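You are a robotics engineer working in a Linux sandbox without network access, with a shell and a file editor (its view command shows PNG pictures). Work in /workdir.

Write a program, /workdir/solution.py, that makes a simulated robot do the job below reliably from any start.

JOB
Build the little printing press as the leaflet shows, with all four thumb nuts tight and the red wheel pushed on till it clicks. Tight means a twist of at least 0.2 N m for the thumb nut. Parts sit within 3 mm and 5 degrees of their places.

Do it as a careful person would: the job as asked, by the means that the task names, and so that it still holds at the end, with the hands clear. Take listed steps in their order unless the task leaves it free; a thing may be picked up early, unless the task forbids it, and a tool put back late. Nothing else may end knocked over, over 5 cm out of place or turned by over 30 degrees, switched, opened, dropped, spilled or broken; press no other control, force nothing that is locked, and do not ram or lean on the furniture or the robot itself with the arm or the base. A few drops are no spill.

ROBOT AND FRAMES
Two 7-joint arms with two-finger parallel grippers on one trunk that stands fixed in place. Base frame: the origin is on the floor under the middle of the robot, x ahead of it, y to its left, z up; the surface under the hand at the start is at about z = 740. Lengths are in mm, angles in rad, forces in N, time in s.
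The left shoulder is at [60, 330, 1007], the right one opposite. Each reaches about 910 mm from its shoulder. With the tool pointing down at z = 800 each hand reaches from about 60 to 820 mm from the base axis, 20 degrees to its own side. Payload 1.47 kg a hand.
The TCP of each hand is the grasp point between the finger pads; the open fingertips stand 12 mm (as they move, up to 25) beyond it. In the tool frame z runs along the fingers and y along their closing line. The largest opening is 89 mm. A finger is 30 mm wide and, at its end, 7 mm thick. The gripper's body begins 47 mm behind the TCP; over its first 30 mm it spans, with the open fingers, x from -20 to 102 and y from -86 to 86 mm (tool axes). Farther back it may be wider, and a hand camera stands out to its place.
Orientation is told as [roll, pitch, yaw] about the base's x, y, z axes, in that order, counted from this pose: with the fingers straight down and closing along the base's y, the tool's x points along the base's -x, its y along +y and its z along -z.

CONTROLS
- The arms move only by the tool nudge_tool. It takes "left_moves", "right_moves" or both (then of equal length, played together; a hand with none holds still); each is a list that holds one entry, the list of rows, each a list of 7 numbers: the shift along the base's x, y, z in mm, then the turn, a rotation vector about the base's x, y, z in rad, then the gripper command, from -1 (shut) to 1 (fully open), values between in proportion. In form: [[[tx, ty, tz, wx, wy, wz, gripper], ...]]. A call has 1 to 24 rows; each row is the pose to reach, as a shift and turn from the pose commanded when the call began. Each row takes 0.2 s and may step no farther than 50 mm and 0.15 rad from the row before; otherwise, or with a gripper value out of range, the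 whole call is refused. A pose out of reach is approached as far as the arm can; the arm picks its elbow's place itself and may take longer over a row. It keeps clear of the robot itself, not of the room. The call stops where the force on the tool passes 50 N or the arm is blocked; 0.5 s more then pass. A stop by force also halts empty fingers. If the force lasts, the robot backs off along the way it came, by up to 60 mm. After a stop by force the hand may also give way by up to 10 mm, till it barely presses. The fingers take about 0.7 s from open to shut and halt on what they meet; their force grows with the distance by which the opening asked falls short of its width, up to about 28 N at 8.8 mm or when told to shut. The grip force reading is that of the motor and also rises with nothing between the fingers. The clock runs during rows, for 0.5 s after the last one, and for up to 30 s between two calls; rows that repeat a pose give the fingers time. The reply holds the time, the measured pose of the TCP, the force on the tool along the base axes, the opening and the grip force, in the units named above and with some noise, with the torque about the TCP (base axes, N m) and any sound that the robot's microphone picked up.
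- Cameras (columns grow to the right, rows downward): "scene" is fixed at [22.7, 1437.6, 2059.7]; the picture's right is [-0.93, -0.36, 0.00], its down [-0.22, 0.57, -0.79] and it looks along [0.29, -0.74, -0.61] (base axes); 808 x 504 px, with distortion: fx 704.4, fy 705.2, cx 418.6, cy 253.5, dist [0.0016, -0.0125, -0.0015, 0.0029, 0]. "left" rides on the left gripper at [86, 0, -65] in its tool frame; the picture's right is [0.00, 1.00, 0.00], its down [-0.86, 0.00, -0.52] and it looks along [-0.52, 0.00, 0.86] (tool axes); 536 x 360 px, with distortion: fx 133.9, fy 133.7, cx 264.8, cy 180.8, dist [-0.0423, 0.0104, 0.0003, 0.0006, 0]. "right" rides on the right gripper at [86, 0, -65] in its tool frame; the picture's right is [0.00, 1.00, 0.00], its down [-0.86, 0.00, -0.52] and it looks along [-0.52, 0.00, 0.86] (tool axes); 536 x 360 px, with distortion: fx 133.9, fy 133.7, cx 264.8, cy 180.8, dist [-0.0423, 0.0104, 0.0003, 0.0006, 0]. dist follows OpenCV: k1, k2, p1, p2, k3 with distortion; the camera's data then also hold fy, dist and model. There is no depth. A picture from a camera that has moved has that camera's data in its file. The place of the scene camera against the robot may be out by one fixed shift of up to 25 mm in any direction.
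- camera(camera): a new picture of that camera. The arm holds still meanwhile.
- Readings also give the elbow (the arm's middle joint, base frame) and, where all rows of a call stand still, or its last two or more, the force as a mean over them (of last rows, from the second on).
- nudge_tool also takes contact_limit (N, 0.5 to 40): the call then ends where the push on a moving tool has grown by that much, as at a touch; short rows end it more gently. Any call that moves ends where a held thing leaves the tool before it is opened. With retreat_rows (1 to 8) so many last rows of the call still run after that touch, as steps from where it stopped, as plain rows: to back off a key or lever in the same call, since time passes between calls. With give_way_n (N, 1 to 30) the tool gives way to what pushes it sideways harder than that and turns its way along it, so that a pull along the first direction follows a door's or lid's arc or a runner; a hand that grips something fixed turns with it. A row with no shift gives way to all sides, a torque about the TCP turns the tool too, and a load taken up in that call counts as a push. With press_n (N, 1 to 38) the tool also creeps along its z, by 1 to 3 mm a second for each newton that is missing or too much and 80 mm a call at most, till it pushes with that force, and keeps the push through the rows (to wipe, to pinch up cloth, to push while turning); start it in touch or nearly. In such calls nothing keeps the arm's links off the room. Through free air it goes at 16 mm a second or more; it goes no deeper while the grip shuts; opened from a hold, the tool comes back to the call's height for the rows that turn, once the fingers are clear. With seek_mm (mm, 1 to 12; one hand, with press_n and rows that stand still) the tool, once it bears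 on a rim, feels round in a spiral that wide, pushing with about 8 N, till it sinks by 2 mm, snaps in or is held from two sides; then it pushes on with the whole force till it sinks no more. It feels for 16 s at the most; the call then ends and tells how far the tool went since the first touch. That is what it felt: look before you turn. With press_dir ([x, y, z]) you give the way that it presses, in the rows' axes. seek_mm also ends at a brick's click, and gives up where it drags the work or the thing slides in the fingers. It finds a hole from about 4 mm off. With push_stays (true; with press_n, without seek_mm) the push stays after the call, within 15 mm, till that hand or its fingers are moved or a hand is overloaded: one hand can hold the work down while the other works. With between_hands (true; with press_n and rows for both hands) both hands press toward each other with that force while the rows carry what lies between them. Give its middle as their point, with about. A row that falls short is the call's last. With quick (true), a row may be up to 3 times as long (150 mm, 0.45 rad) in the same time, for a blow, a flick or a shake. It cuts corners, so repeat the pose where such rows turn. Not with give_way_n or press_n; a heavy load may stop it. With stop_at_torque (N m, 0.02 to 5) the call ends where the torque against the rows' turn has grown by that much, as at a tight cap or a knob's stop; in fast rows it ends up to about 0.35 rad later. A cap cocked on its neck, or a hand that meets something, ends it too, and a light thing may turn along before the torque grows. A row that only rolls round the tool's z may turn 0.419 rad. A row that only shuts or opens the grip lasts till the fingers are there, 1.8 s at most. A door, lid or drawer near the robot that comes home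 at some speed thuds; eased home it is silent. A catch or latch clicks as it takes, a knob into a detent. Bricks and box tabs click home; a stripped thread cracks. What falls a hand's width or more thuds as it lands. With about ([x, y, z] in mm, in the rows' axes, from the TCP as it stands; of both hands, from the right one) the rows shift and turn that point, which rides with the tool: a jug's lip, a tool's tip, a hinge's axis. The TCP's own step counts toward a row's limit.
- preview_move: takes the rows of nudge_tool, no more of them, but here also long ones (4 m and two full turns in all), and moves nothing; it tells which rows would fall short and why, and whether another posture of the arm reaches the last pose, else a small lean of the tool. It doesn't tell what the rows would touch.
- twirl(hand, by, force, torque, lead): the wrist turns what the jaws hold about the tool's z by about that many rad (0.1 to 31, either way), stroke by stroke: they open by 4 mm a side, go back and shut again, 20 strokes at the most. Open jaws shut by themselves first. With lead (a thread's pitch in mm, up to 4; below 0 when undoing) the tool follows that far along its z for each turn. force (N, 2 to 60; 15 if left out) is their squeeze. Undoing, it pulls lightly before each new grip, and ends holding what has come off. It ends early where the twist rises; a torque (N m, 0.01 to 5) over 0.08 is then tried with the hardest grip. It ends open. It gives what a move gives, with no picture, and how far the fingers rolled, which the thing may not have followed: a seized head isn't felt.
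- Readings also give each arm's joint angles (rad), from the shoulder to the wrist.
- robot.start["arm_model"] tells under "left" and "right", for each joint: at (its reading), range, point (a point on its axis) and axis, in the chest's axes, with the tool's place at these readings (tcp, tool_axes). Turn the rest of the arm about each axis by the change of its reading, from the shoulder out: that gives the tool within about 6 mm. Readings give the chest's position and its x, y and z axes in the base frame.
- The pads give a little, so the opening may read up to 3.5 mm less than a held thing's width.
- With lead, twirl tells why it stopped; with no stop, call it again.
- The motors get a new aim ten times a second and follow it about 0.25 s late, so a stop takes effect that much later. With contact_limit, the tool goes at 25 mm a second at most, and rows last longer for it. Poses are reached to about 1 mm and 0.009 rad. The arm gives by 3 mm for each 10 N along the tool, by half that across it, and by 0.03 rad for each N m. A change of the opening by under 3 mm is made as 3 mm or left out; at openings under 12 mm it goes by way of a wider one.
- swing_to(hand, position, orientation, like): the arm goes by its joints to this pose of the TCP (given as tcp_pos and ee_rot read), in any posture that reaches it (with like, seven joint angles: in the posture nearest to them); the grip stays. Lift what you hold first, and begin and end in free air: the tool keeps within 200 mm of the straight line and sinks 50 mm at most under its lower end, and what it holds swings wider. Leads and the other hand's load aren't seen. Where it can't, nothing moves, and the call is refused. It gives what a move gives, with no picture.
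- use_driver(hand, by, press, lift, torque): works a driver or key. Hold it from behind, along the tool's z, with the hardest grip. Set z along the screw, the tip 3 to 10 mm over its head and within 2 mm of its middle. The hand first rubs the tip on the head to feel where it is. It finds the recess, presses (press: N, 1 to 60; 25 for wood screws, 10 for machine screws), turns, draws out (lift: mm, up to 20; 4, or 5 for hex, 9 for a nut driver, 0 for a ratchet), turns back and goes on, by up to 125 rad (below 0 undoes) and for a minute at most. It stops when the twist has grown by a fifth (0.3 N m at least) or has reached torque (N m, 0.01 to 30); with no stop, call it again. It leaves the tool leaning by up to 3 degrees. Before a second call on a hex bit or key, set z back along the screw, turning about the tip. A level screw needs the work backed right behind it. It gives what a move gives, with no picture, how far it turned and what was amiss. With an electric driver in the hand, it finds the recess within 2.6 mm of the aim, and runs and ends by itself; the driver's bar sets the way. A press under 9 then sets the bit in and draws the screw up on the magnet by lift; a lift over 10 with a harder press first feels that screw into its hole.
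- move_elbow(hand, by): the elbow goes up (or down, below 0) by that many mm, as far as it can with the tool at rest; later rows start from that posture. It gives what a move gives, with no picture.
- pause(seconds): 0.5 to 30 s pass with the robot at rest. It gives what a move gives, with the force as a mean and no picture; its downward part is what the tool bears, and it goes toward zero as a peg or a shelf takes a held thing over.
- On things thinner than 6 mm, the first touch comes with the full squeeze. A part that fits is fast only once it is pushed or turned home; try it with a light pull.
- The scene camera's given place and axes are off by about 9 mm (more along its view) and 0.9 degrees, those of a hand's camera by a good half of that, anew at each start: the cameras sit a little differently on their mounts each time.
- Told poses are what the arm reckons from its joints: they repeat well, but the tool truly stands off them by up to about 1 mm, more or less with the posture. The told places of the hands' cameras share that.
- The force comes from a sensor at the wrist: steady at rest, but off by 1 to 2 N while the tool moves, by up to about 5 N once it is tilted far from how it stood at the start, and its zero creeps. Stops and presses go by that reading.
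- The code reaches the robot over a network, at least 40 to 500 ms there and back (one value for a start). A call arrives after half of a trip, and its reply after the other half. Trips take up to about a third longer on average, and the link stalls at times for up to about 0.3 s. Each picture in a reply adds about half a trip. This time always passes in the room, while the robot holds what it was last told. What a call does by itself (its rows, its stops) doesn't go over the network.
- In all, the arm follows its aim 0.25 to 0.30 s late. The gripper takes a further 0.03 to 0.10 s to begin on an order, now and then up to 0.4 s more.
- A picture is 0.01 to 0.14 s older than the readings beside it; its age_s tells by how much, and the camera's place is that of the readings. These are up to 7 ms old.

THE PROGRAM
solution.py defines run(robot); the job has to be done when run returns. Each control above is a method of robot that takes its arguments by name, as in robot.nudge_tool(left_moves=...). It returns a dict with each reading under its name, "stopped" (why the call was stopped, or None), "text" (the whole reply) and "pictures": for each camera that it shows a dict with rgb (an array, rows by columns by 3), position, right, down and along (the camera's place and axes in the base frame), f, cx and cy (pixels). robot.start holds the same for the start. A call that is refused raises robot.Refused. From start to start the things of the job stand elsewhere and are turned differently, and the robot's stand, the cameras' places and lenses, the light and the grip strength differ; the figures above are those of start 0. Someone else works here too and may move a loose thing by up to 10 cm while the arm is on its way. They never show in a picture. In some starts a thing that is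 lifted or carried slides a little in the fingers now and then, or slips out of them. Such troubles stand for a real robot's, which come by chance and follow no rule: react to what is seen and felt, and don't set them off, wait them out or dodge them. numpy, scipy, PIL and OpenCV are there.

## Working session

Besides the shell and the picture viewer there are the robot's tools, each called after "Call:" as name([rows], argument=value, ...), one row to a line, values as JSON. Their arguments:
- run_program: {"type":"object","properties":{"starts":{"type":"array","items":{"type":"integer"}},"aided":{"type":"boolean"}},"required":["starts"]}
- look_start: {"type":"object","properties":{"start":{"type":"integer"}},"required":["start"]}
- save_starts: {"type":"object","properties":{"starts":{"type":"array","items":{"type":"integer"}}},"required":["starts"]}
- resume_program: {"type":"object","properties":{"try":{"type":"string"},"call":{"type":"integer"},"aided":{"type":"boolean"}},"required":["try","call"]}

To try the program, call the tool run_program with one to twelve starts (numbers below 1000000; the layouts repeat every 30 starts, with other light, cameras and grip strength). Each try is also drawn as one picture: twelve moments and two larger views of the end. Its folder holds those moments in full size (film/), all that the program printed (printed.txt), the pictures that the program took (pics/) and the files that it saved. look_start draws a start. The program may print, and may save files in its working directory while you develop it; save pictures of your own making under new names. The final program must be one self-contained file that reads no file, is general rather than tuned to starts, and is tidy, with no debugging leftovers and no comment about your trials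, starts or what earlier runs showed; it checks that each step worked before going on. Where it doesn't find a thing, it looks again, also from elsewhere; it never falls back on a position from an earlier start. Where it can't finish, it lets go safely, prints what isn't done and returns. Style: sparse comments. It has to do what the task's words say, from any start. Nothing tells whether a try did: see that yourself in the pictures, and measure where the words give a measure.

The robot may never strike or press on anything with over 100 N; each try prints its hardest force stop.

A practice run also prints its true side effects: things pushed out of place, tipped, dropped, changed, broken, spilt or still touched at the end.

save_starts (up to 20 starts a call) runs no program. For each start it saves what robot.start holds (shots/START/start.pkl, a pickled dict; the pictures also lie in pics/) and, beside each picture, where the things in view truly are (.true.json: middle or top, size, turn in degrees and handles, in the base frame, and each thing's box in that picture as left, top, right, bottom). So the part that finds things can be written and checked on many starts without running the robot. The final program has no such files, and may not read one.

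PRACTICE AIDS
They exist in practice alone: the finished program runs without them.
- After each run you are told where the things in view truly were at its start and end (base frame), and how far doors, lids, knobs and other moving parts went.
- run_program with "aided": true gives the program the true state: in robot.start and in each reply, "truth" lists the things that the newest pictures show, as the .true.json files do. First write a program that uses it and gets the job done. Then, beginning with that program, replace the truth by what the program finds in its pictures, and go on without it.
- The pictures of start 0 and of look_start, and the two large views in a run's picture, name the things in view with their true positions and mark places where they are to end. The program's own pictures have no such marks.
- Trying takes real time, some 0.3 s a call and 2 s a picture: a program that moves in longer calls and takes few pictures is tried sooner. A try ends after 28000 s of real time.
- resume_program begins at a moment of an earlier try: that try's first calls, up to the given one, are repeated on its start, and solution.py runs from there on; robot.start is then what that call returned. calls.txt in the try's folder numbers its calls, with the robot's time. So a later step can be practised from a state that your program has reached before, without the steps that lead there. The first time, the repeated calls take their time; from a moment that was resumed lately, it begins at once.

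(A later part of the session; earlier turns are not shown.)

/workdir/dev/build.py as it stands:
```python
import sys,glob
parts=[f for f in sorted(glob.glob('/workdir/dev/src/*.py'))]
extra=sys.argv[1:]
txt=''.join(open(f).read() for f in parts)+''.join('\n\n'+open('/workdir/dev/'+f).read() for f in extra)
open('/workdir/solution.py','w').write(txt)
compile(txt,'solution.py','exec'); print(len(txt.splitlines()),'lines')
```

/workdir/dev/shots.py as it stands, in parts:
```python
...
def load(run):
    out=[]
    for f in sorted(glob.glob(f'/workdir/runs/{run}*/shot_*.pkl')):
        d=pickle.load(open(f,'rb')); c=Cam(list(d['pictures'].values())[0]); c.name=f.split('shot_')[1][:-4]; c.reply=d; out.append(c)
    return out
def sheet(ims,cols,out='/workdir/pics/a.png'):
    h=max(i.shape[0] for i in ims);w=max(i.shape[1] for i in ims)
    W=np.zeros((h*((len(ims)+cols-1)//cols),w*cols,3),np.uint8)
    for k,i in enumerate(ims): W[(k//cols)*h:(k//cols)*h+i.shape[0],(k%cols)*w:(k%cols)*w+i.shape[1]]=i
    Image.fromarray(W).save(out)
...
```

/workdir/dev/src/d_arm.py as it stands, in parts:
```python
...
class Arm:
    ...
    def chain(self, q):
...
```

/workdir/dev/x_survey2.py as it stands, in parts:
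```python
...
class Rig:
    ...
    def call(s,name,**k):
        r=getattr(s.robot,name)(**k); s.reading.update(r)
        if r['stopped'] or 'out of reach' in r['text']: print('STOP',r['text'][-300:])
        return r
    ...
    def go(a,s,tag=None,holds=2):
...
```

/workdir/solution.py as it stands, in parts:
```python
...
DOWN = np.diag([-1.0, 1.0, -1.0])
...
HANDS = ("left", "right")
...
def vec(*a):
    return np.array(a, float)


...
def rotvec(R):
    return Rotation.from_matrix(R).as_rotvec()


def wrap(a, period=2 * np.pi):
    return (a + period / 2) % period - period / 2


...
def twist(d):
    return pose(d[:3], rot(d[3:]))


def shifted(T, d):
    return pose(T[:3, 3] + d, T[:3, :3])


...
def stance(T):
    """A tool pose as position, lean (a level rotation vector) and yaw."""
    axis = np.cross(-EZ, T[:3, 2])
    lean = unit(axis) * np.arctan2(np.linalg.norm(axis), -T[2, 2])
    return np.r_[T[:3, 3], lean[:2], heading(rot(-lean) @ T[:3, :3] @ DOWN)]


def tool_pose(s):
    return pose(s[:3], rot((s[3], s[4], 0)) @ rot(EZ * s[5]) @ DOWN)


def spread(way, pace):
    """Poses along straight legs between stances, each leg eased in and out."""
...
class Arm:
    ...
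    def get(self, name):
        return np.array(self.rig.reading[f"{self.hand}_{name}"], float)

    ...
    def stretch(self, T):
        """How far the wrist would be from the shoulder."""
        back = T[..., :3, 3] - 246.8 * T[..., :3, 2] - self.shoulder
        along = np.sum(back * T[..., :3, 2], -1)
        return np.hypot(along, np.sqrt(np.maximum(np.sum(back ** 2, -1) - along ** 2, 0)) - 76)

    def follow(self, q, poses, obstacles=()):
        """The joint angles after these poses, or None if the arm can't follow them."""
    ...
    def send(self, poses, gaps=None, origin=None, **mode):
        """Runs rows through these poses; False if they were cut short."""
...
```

```bash
cd /workdir/dev && python - <<'EOF'
s=open('x_survey2.py').read().split('FR=')[0]
s+='''
def run(robot):
    np.set_printoptions(suppress=True,linewidth=200)
    rig=Rig(robot); a=rig.arms['right']; rng=np.random.default_rng(0)
    C=a.T
    def mv(G,n=1,tag='',hold=1,**k):
        nonlocal C
        p,q=stance(C),stance(G); q[5]=p[5]+wrap(q[5]-p[5])
        P=spread([p,q],1.0) if n==0 else [tool_pose(p+(q-p)*(i+1)/n) for i in range(n)]
        a.send(P+[G]*hold,origin=C,**k); C=G
        print(tag,np.r_[a.T[:3,3]-G[:3,3],1e3*rotvec(a.T[:3,:3]@G[:3,:3].T)].round(1),a.get('force'))
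    for s in ([500,-250,900,0,0,-1.57],[700,-150,930,0,-0.1,-3.0]):
        G=tool_pose(np.array(s,float)); mv(G,0,'far')
        for d in (3,6,12):
            mv(shifted(G,[0,0,d]),1,f'up{d}'); mv(G,1,f'dn{d}')
        mv(shifted(G,[0,0,30]),0,'up30'); mv(G,4,'guard',contact_limit=10)
        mv(shifted(G,[0.7,-0.6,30]),0,'up30'); mv(shifted(G,[0.7,-0.6,0]),10,'slow')
        mv(shifted(G,[0,0,30])@twist([0,0,0,0.004,0.006,0.005]),0,'up30 rot'); mv(G@twist([0,0,0,0.004,0.006,0.005]),4,'guard',contact_limit=10)
        mv(shifted(G,[0,0,30])@twist([0,0,0,0.0,0.0,0.04]),0,'up30 rot'); mv(G,4,'guard',contact_limit=10)
        for k in range(3): mv(shifted(G,rng.normal(size=3)*2),1,'rnd')
'''
open('x_prec.py','w').write(s)
EOF
python build.py x_prec.py
cat > t1.py <<'EOF'
import pickle,glob
exec(open('/workdir/solution.py').read())
class R: pass
r=R(); r.reading=pickle.load(open('/workdir/runs/009_start0/shot_004_right_cal.pkl','rb'))
a=Arm(r,'right'); print(a.q)
q=a.q; A=stance(a.T); B=np.array([663.7,-97.7,935,0,-.35,-3.14])
for T in spread([A,B],1):
    q2=a.follow(q,[T]); print(None if q2 is None else q2.round(2),a.stretch(T).round())
    if q2 is None: break
    q=q2
EOF
python t1.py
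```

```text
406 lines
[ 2.93  -0.759 -2.229  1.319 -0.592  1.335 -0.874]
[ 2.93 -0.75 -2.24  1.34 -0.59  1.32 -0.82] 576.0
[ 2.92 -0.72 -2.25  1.37 -0.58  1.28 -0.71] 571.0
[ 2.92 -0.7  -2.27  1.4  -0.58  1.24 -0.59] 566.0
[ 2.92 -0.68 -2.29  1.43 -0.58  1.2  -0.48] 562.0
[ 2.93 -0.66 -2.3   1.46 -0.57  1.16 -0.36] 557.0
[ 2.93 -0.64 -2.32  1.48 -0.57  1.12 -0.25] 552.0
[ 2.93 -0.61 -2.34  1.51 -0.57  1.08 -0.13] 548.0
[ 2.94 -0.59 -2.36  1.54 -0.57  1.04 -0.02] 543.0
[ 2.95 -0.58 -2.39  1.56 -0.57  1.01  0.1 ] 539.0
[ 2.96 -0.56 -2.41  1.59 -0.57  0.97  0.22] 534.0
[ 2.97 -0.54 -2.43  1.61 -0.57  0.93  0.34] 530.0
[ 2.98 -0.52 -2.45  1.63 -0.57  0.89  0.46] 525.0
None 521.0
```

Call:
run_program(starts=[0])

```text
start 0: the program ran to its end; ended at 56 s after 36 calls; force stops 0; side effects: none; picture: runs/010_start0/film.png
truly, at the start (base frame, mm): bronze bearing middle [452.0, -98.0, 750.0], turned 0.0 degrees; white bearing middle [373.0, -361.0, 753.0], turned -21.0 degrees; black bridge middle [473.0, -328.0, 753.0], turned -170.0 degrees; bronze bearing middle [805.0, -234.0, 750.0], turned -43.0 degrees; white bearing middle [567.0, -285.0, 753.0], turned 48.0 degrees; black bridge middle [497.0, -472.0, 753.0], turned -180.0 degrees; drive roller middle [652.0, 123.0, 766.0], turned -74.0 degrees; dark top roller middle [645.0, 199.0, 768.0], turned -74.0 degrees; orange guide roller middle [626.0, 263.0, 757.0], turned -74.0 degrees; orange guide roller middle [613.0, 311.0, 757.0], turned -74.0 degrees; brown press bed middle [711.0, -419.0, 767.0], turned -85.0 degrees; thumb nut middle [485.0, -220.0, 747.0], turned 1.0 degrees; thumb nut middle [533.0, -144.0, 747.0], turned 125.0 degrees; thumb nut middle [781.0, 279.0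, 747.0], turned -135.0 degrees; red hand wheel middle [816.0, -12.0, 798.0], turned -76.0 degrees
truly, at the end (base frame, mm): bronze bearing middle [452.0, -98.0, 750.0], turned 0.0 degrees; white bearing middle [373.0, -361.0, 753.0], turned -21.0 degrees; black bridge middle [473.0, -328.0, 753.0], turned -170.0 degrees; bronze bearing middle [805.0, -234.0, 750.0], turned -43.0 degrees; white bearing middle [567.0, -285.0, 753.0], turned 48.0 degrees; black bridge middle [497.0, -472.0, 753.0], turned -180.0 degrees; drive roller middle [652.0, 123.0, 766.0], turned -74.0 degrees; dark top roller middle [645.0, 199.0, 768.0], turned -74.0 degrees; orange guide roller middle [626.0, 263.0, 757.0], turned -74.0 degrees; orange guide roller middle [613.0, 311.0, 757.0], turned -74.0 degrees; brown press bed middle [711.0, -419.0, 767.0], turned -85.0 degrees; thumb nut middle [747.0, -139.0, 747.0], turned 8.0 degrees; thumb nut middle [485.0, -220.0, 747.0], turned 1.0 degrees; thumb nut middle [533.0, -144.0, 747.0], turned 125.0 degrees; thumb nut middle [781.0, 279.0, 747.0], turned -135.0 degrees; red hand wheel middle [816.0, -12.0, 798.0], turned -76.0 degrees
far [-0.1 -0.5  0.3  2.   3.  -1. ] [-0.1 -0.2  0. ]
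up3 [-0.4 -0.3  0.2  2.   3.   1. ] [-0.3 -0.2  0.1]
dn3 [-0.1 -0.6  0.1  2.   3.   1. ] [ 0.2 -0.4  0.2]
up6 [-0.6 -0.4  0.3  2.   3.   1. ] [ 0.1 -0.4 -0.2]
dn6 [-0.1 -0.5  0.   2.   3.   1. ] [0.  0.  0.2]
up12 [-0.1 -0.4  0.   2.   3.   1. ] [ 0.1 -0.1  0.3]
dn12 [-0.2 -0.4 -0.1  2.   3.   1. ] [-0.1 -0.4  0.1]
up30 [-0.1 -0.6  0.1  2.   0.   1. ] [-0.5 -0.1  0.1]
guard [-0.1 -0.1  0.1  2.   0.   1. ] [ 0.1 -0.2  0.4]
up30 [-0.1 -0.6 -0.3  2.   0.   3. ] [-0.1  0.  -0.1]
slow [ 0.1 -0.6 -0.1  2.   0.   1. ] [ 0.  -0.2  0. ]
up30 rot [-0.2 -0.2  0.1  4.  -2.  -1. ] [ 0.1 -0.3 -0.5]
guard [-0.1 -0.4  0.5  4.  -2.  -3. ] [ 0.  -0.3  0.2]
up30 rot [-0.3 -0.7  0.3 -2.1 -2.9  3. ] [-0.2 -0.3  0. ]
guard [ 0.4 -0.8  0.7 -4.   0.  -3. ] [ 0.4 -0.1  0.4]
rnd [-0.1 -0.2  0.4 -4.  -2.  -3. ] [0.5 0.  0.1]
rnd [ 0.4 -0.5 -0.2 -4.   0.  -3. ] [ 0.4 -0.2  0.2]
rnd [-0.  -0.5  0.  -4.   0.  -3. ] [-0.1 -0.2  0.3]
far [ 0.2  0.3  0.4 -1.5 -2.2  1.1] [-0.1 -0.5 -0.3]
up3 [-0.1  0.  -0.3 -1.5 -2.2  2.1] [ 0.1 -0.6 -0.4]
dn3 [ 0.   0.   0.5 -1.5 -2.2  2.1] [ 0.1 -0.1 -0.3]
up6 [ 0.  -0.1 -0.2 -1.5 -2.2  2.1] [ 0.3 -0.1 -0.3]
dn6 [ 0.  -0.1  0.2 -1.5 -2.2  2.1] [0.3 0.1 0.2]
up12 [-0.4 -0.5  0.2 -1.5 -2.2  2.1] [ 0.2 -0.5 -0.3]
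dn12 [-0.5 -0.4 -0.1 -1.5 -2.2  2.1] [-0.1 -0.1  0.3]
up30 [-0.3  0.   0.4 -1.5 -2.2  2.1] [ 0.  -0.3 -0.2]
guard [-0.1 -0.6  0.3 -1.5 -2.2  2.1] [-0.2 -0.5 -0.1]
up30 [-0.2 -0.7  0.  -1.5 -2.2  2.1] [ 0.1 -0.1  0. ]
slow [-0.1 -0.6 -0.6 -1.5 -2.2  2.1] [-0.1 -0.1  0. ]
up30 rot [ 0.2 -0.2  0.6 -6.5  1.2 -1.4] [ 0.2  0.1 -0.3]
guard [ 0.3 -0.2  0.3 -1.6 -5.2  0. ] [ 0.  -0.4  0. ]
up30 rot [-0.1 -0.4  0.2 -3.6 -1.9  2.1] [ 0.1 -0.2 -0.2]
guard [-0.3 -0.4  0.  -1.8 -0.3 -1.9] [ 0.3 -0.2  0.1]
rnd [ 0.2  0.2 -0.1  0.2  0.  -1.7] [0.  0.2 0.1]
rnd [ 0.5 -0.3  0.5  0.2  0.  -1.7] [ 0.2  0.1 -0.2]
rnd [ 0.6 -0.4  0.3 -1.8 -0.3 -1.9] [ 0.4  0.1 -0.1]
```

```bash
cd /workdir/runs; cat $(ls -d */ | tail -1)printed.txt
```

```text
far [-0.1 -0.5  0.3  2.   3.  -1. ] [-0.1 -0.2  0. ]
up3 [-0.4 -0.3  0.2  2.   3.   1. ] [-0.3 -0.2  0.1]
dn3 [-0.1 -0.6  0.1  2.   3.   1. ] [ 0.2 -0.4  0.2]
up6 [-0.6 -0.4  0.3  2.   3.   1. ] [ 0.1 -0.4 -0.2]
dn6 [-0.1 -0.5  0.   2.   3.   1. ] [0.  0.  0.2]
up12 [-0.1 -0.4  0.   2.   3.   1. ] [ 0.1 -0.1  0.3]
dn12 [-0.2 -0.4 -0.1  2.   3.   1. ] [-0.1 -0.4  0.1]
up30 [-0.1 -0.6  0.1  2.   0.   1. ] [-0.5 -0.1  0.1]
guard [-0.1 -0.1  0.1  2.   0.   1. ] [ 0.1 -0.2  0.4]
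up30 [-0.1 -0.6 -0.3  2.   0.   3. ] [-0.1  0.  -0.1]
slow [ 0.1 -0.6 -0.1  2.   0.   1. ] [ 0.  -0.2  0. ]
up30 rot [-0.2 -0.2  0.1  4.  -2.  -1. ] [ 0.1 -0.3 -0.5]
guard [-0.1 -0.4  0.5  4.  -2.  -3. ] [ 0.  -0.3  0.2]
up30 rot [-0.3 -0.7  0.3 -2.1 -2.9  3. ] [-0.2 -0.3  0. ]
guard [ 0.4 -0.8  0.7 -4.   0.  -3. ] [ 0.4 -0.1  0.4]
rnd [-0.1 -0.2  0.4 -4.  -2.  -3. ] [0.5 0.  0.1]
rnd [ 0.4 -0.5 -0.2 -4.   0.  -3. ] [ 0.4 -0.2  0.2]
rnd [-0.  -0.5  0.  -4.   0.  -3. ] [-0.1 -0.2  0.3]
far [ 0.2  0.3  0.4 -1.5 -2.2  1.1] [-0.1 -0.5 -0.3]
up3 [-0.1  0.  -0.3 -1.5 -2.2  2.1] [ 0.1 -0.6 -0.4]
dn3 [ 0.   0.   0.5 -1.5 -2.2  2.1] [ 0.1 -0.1 -0.3]
up6 [ 0.  -0.1 -0.2 -1.5 -2.2  2.1] [ 0.3 -0.1 -0.3]
dn6 [ 0.  -0.1  0.2 -1.5 -2.2  2.1] [0.3 0.1 0.2]
up12 [-0.4 -0.5  0.2 -1.5 -2.2  2.1] [ 0.2 -0.5 -0.3]
dn12 [-0.5 -0.4 -0.1 -1.5 -2.2  2.1] [-0.1 -0.1  0.3]
up30 [-0.3  0.   0.4 -1.5 -2.2  2.1] [ 0.  -0.3 -0.2]
guard [-0.1 -0.6  0.3 -1.5 -2.2  2.1] [-0.2 -0.5 -0.1]
up30 [-0.2 -0.7  0.  -1.5 -2.2  2.1] [ 0.1 -0.1  0. ]
slow [-0.1 -0.6 -0.6 -1.5 -2.2  2.1] [-0.1 -0.1  0. ]
up30 rot [ 0.2 -0.2  0.6 -6.5  1.2 -1.4] [ 0.2  0.1 -0.3]
guard [ 0.3 -0.2  0.3 -1.6 -5.2  0. ] [ 0.  -0.4  0. ]
up30 rot [-0.1 -0.4  0.2 -3.6 -1.9  2.1] [ 0.1 -0.2 -0.2]
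guard [-0.3 -0.4  0.  -1.8 -0.3 -1.9] [ 0.3 -0.2  0.1]
rnd [ 0.2  0.2 -0.1  0.2  0.  -1.7] [0.  0.2 0.1]
rnd [ 0.5 -0.3  0.5  0.2  0.  -1.7] [ 0.2  0.1 -0.2]
rnd [ 0.6 -0.4  0.3 -1.8 -0.3 -1.9] [ 0.4  0.1 -0.1]
```

```bash
cd /workdir/dev && python - <<'EOF'
from shots import *
ims=[]
for s in range(0,30):
    st=pickle.load(open(f'/workdir/shots/{s}/start.pkl','rb'))
    im=st['pictures']['right' if s%2 else 'left']['rgb'][::-1,::-1][90:,60:-60]
    ims.append(cv2.resize(im,None,fx=0.8,fy=0.8,interpolation=cv2.INTER_AREA))
sheet(ims,5)
S=load('009_start1')
sheet([s.rgb[::-1,::-1][60:].copy() for s in S[2:]],3,'/workdir/pics/b.png')
EOF
```

```text
(no output)
```

View /workdir/pics/a.png

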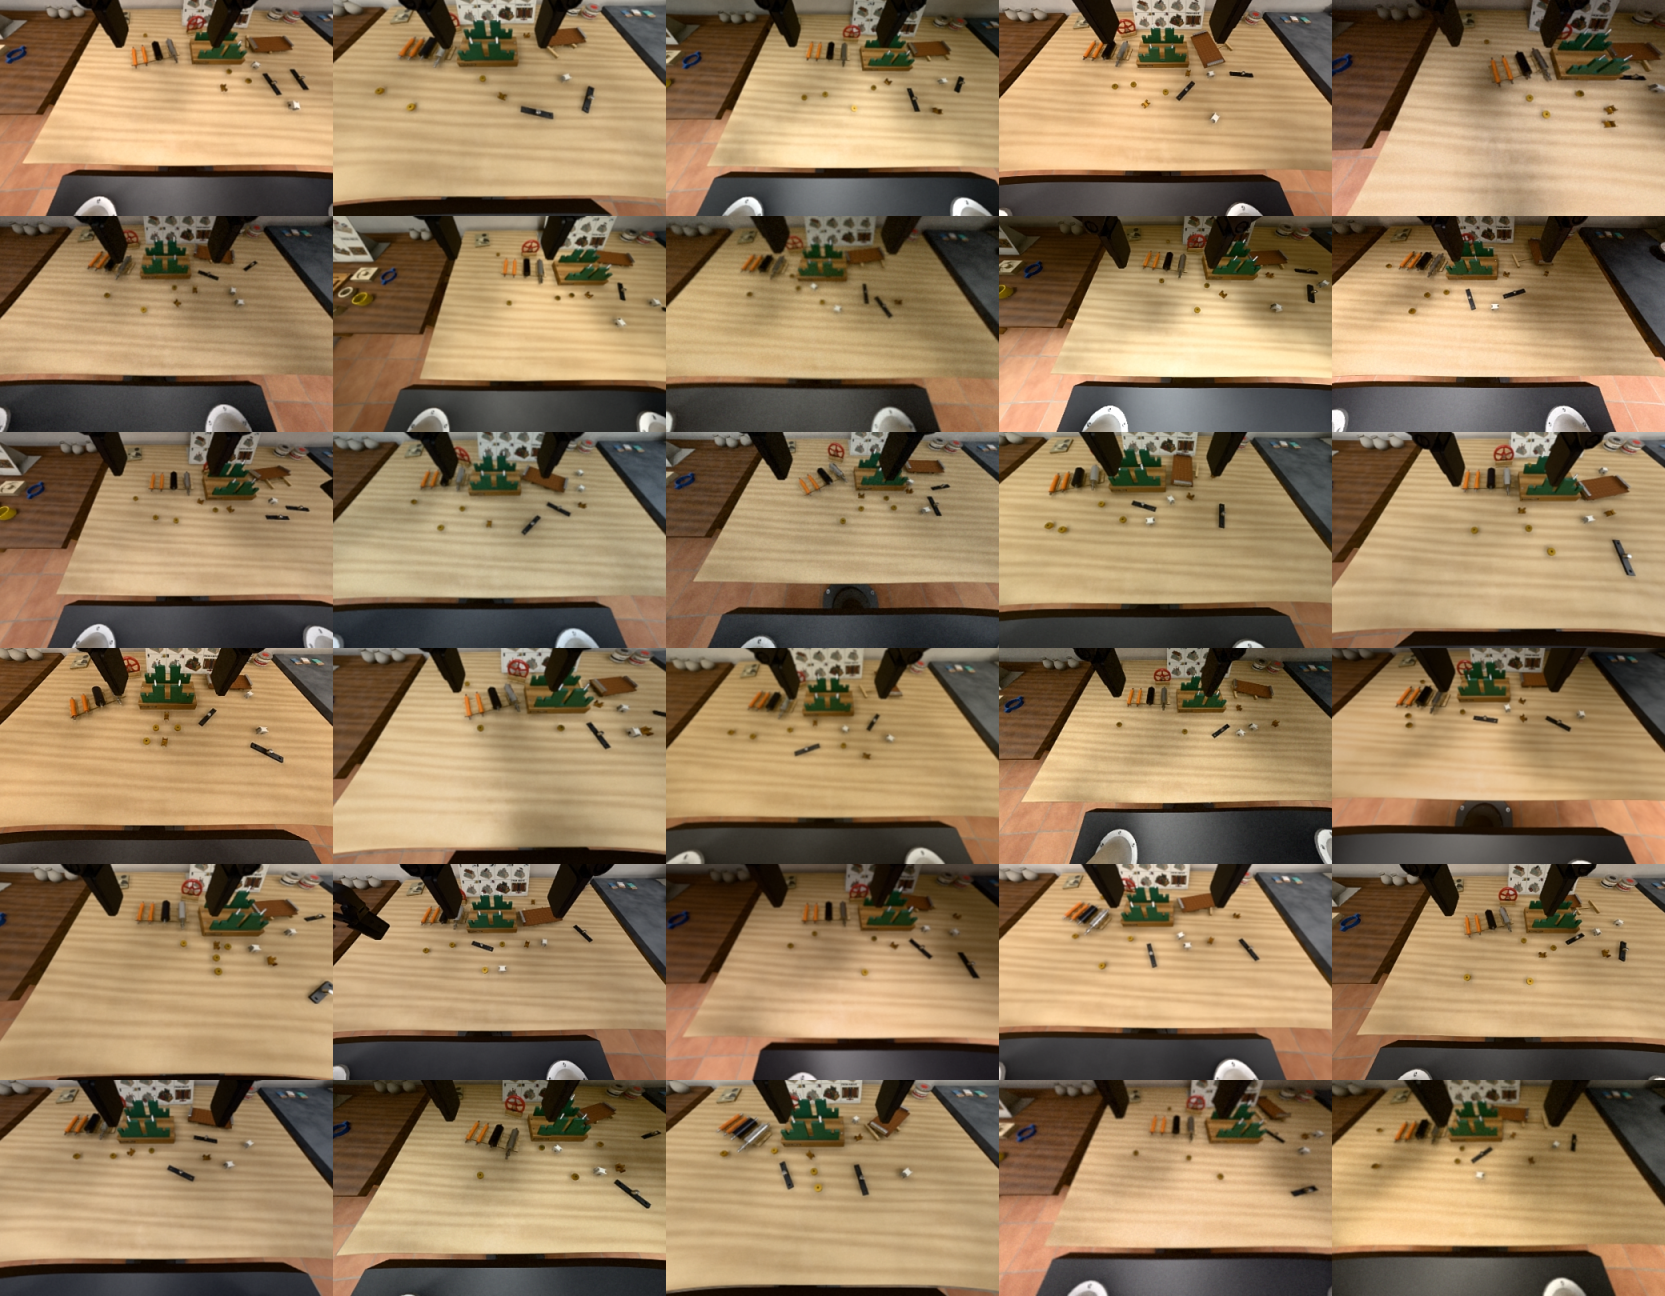

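View /workdir/pics/b.png

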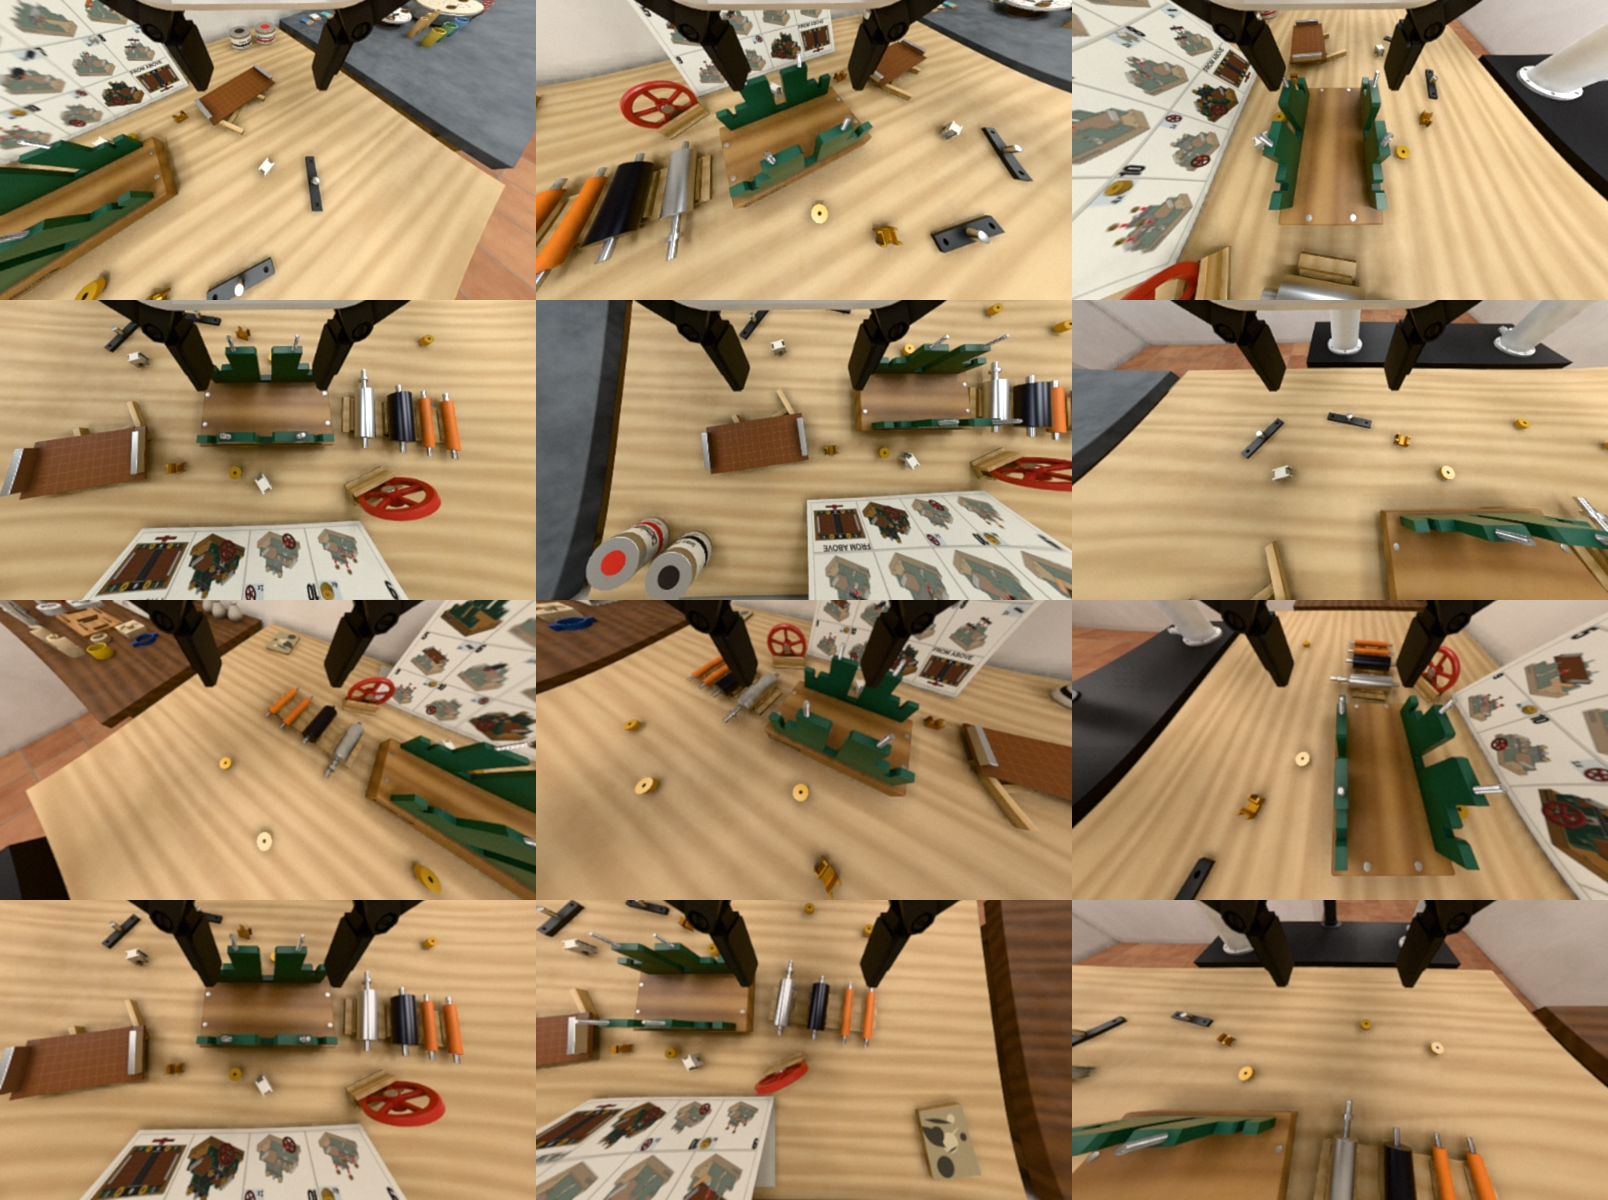

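```bash
cd /workdir/dev && python - <<'EOF'
s=open('src/d_arm.py').read()
s+='''
    def upright(self, T):
        """Joint angles for this pose with the elbow on top."""
        s = stance(T)
        bearing = np.arctan2(*(s[:2] - self.shoulder[:2])[::-1])
        q = vec(bearing, -0.1, 0, 1.7, 0, 1.4, 0)
        a = stance(self.chain(q)[0])
        s[5] = a[5] + wrap(s[5] - a[5])
        return self.follow(q, spread([a, s], 2.0))

    def swing(self, T):
        q = self.upright(T)
        self.rig.call("swing_to", hand=self.hand, position=T[:3, 3].tolist(), like=q.tolist(),
                      orientation=Rotation.from_matrix(T[:3, :3] @ DOWN).as_euler("xyz").tolist())
'''
open('src/d_arm.py','w').write(s)
s=open('x_survey2.py').read()
i=s.index("    VERB=")
s=s[:i]+'''    VERB=False
    np.set_printoptions(suppress=True,linewidth=200)
    park=lambda a:np.array([360,a.side*470,1030,0,0,a.side*1.57])
    L,R=rig.arms['left'],rig.arms['right']
    for a in (L,R):
        a.swing(tool_pose(park(a)))
        if f[3]==2: print(a.q,a.upright(a.T).round(2),rig.reading['time_s'])
    for a in (R,L):
        s=a.side; x,y=f[:2]
        go(a,[520,y+s*330,990,0,0,s*0.7],'side')
        go(a,[x-20,y+s*10,935,0,0,s*0.45 if s*(s*330-y)>100 else s*0.9],'cal')
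        go(a,[x-10,y-s*0,935,0,0,s*1.57],'cal')
        go(a,[x+20,y,935,0,-0.4,s*3.14],'cal')
        go(a,[x+30,y+s*280,960,0,-0.5,s*3.14],'back')
        go(a,[450,y+s*230,960,0,-0.5,s*3.14],'near')
        go(a,park(a),holds=0)
        if f[3]==2: print(a.q)
'''
open('x_survey2.py','w').write(s)
EOF
python build.py x_survey2.py; python - <<'EOF'
import pickle,glob
exec(open('/workdir/solution.py').read())
class R: pass
r=R(); r.reading=pickle.load(open('/workdir/runs/009_start0/shot_004_right_cal.pkl','rb'))
for h in HANDS:
  a=Arm(r,h); print(a.upright(tool_pose(np.array([360,a.side*470,1030,0,0,a.side*1.57]))))
EOF
```

```text
435 lines
[ 0.313272   -0.62863043 -0.57765529  2.31931869 -0.33321369  1.38020781
 -1.67807707]
[-0.20476494 -0.51572472 -0.18707327  2.33159304 -0.09385554  1.31928345
 -1.9163877 ]
```

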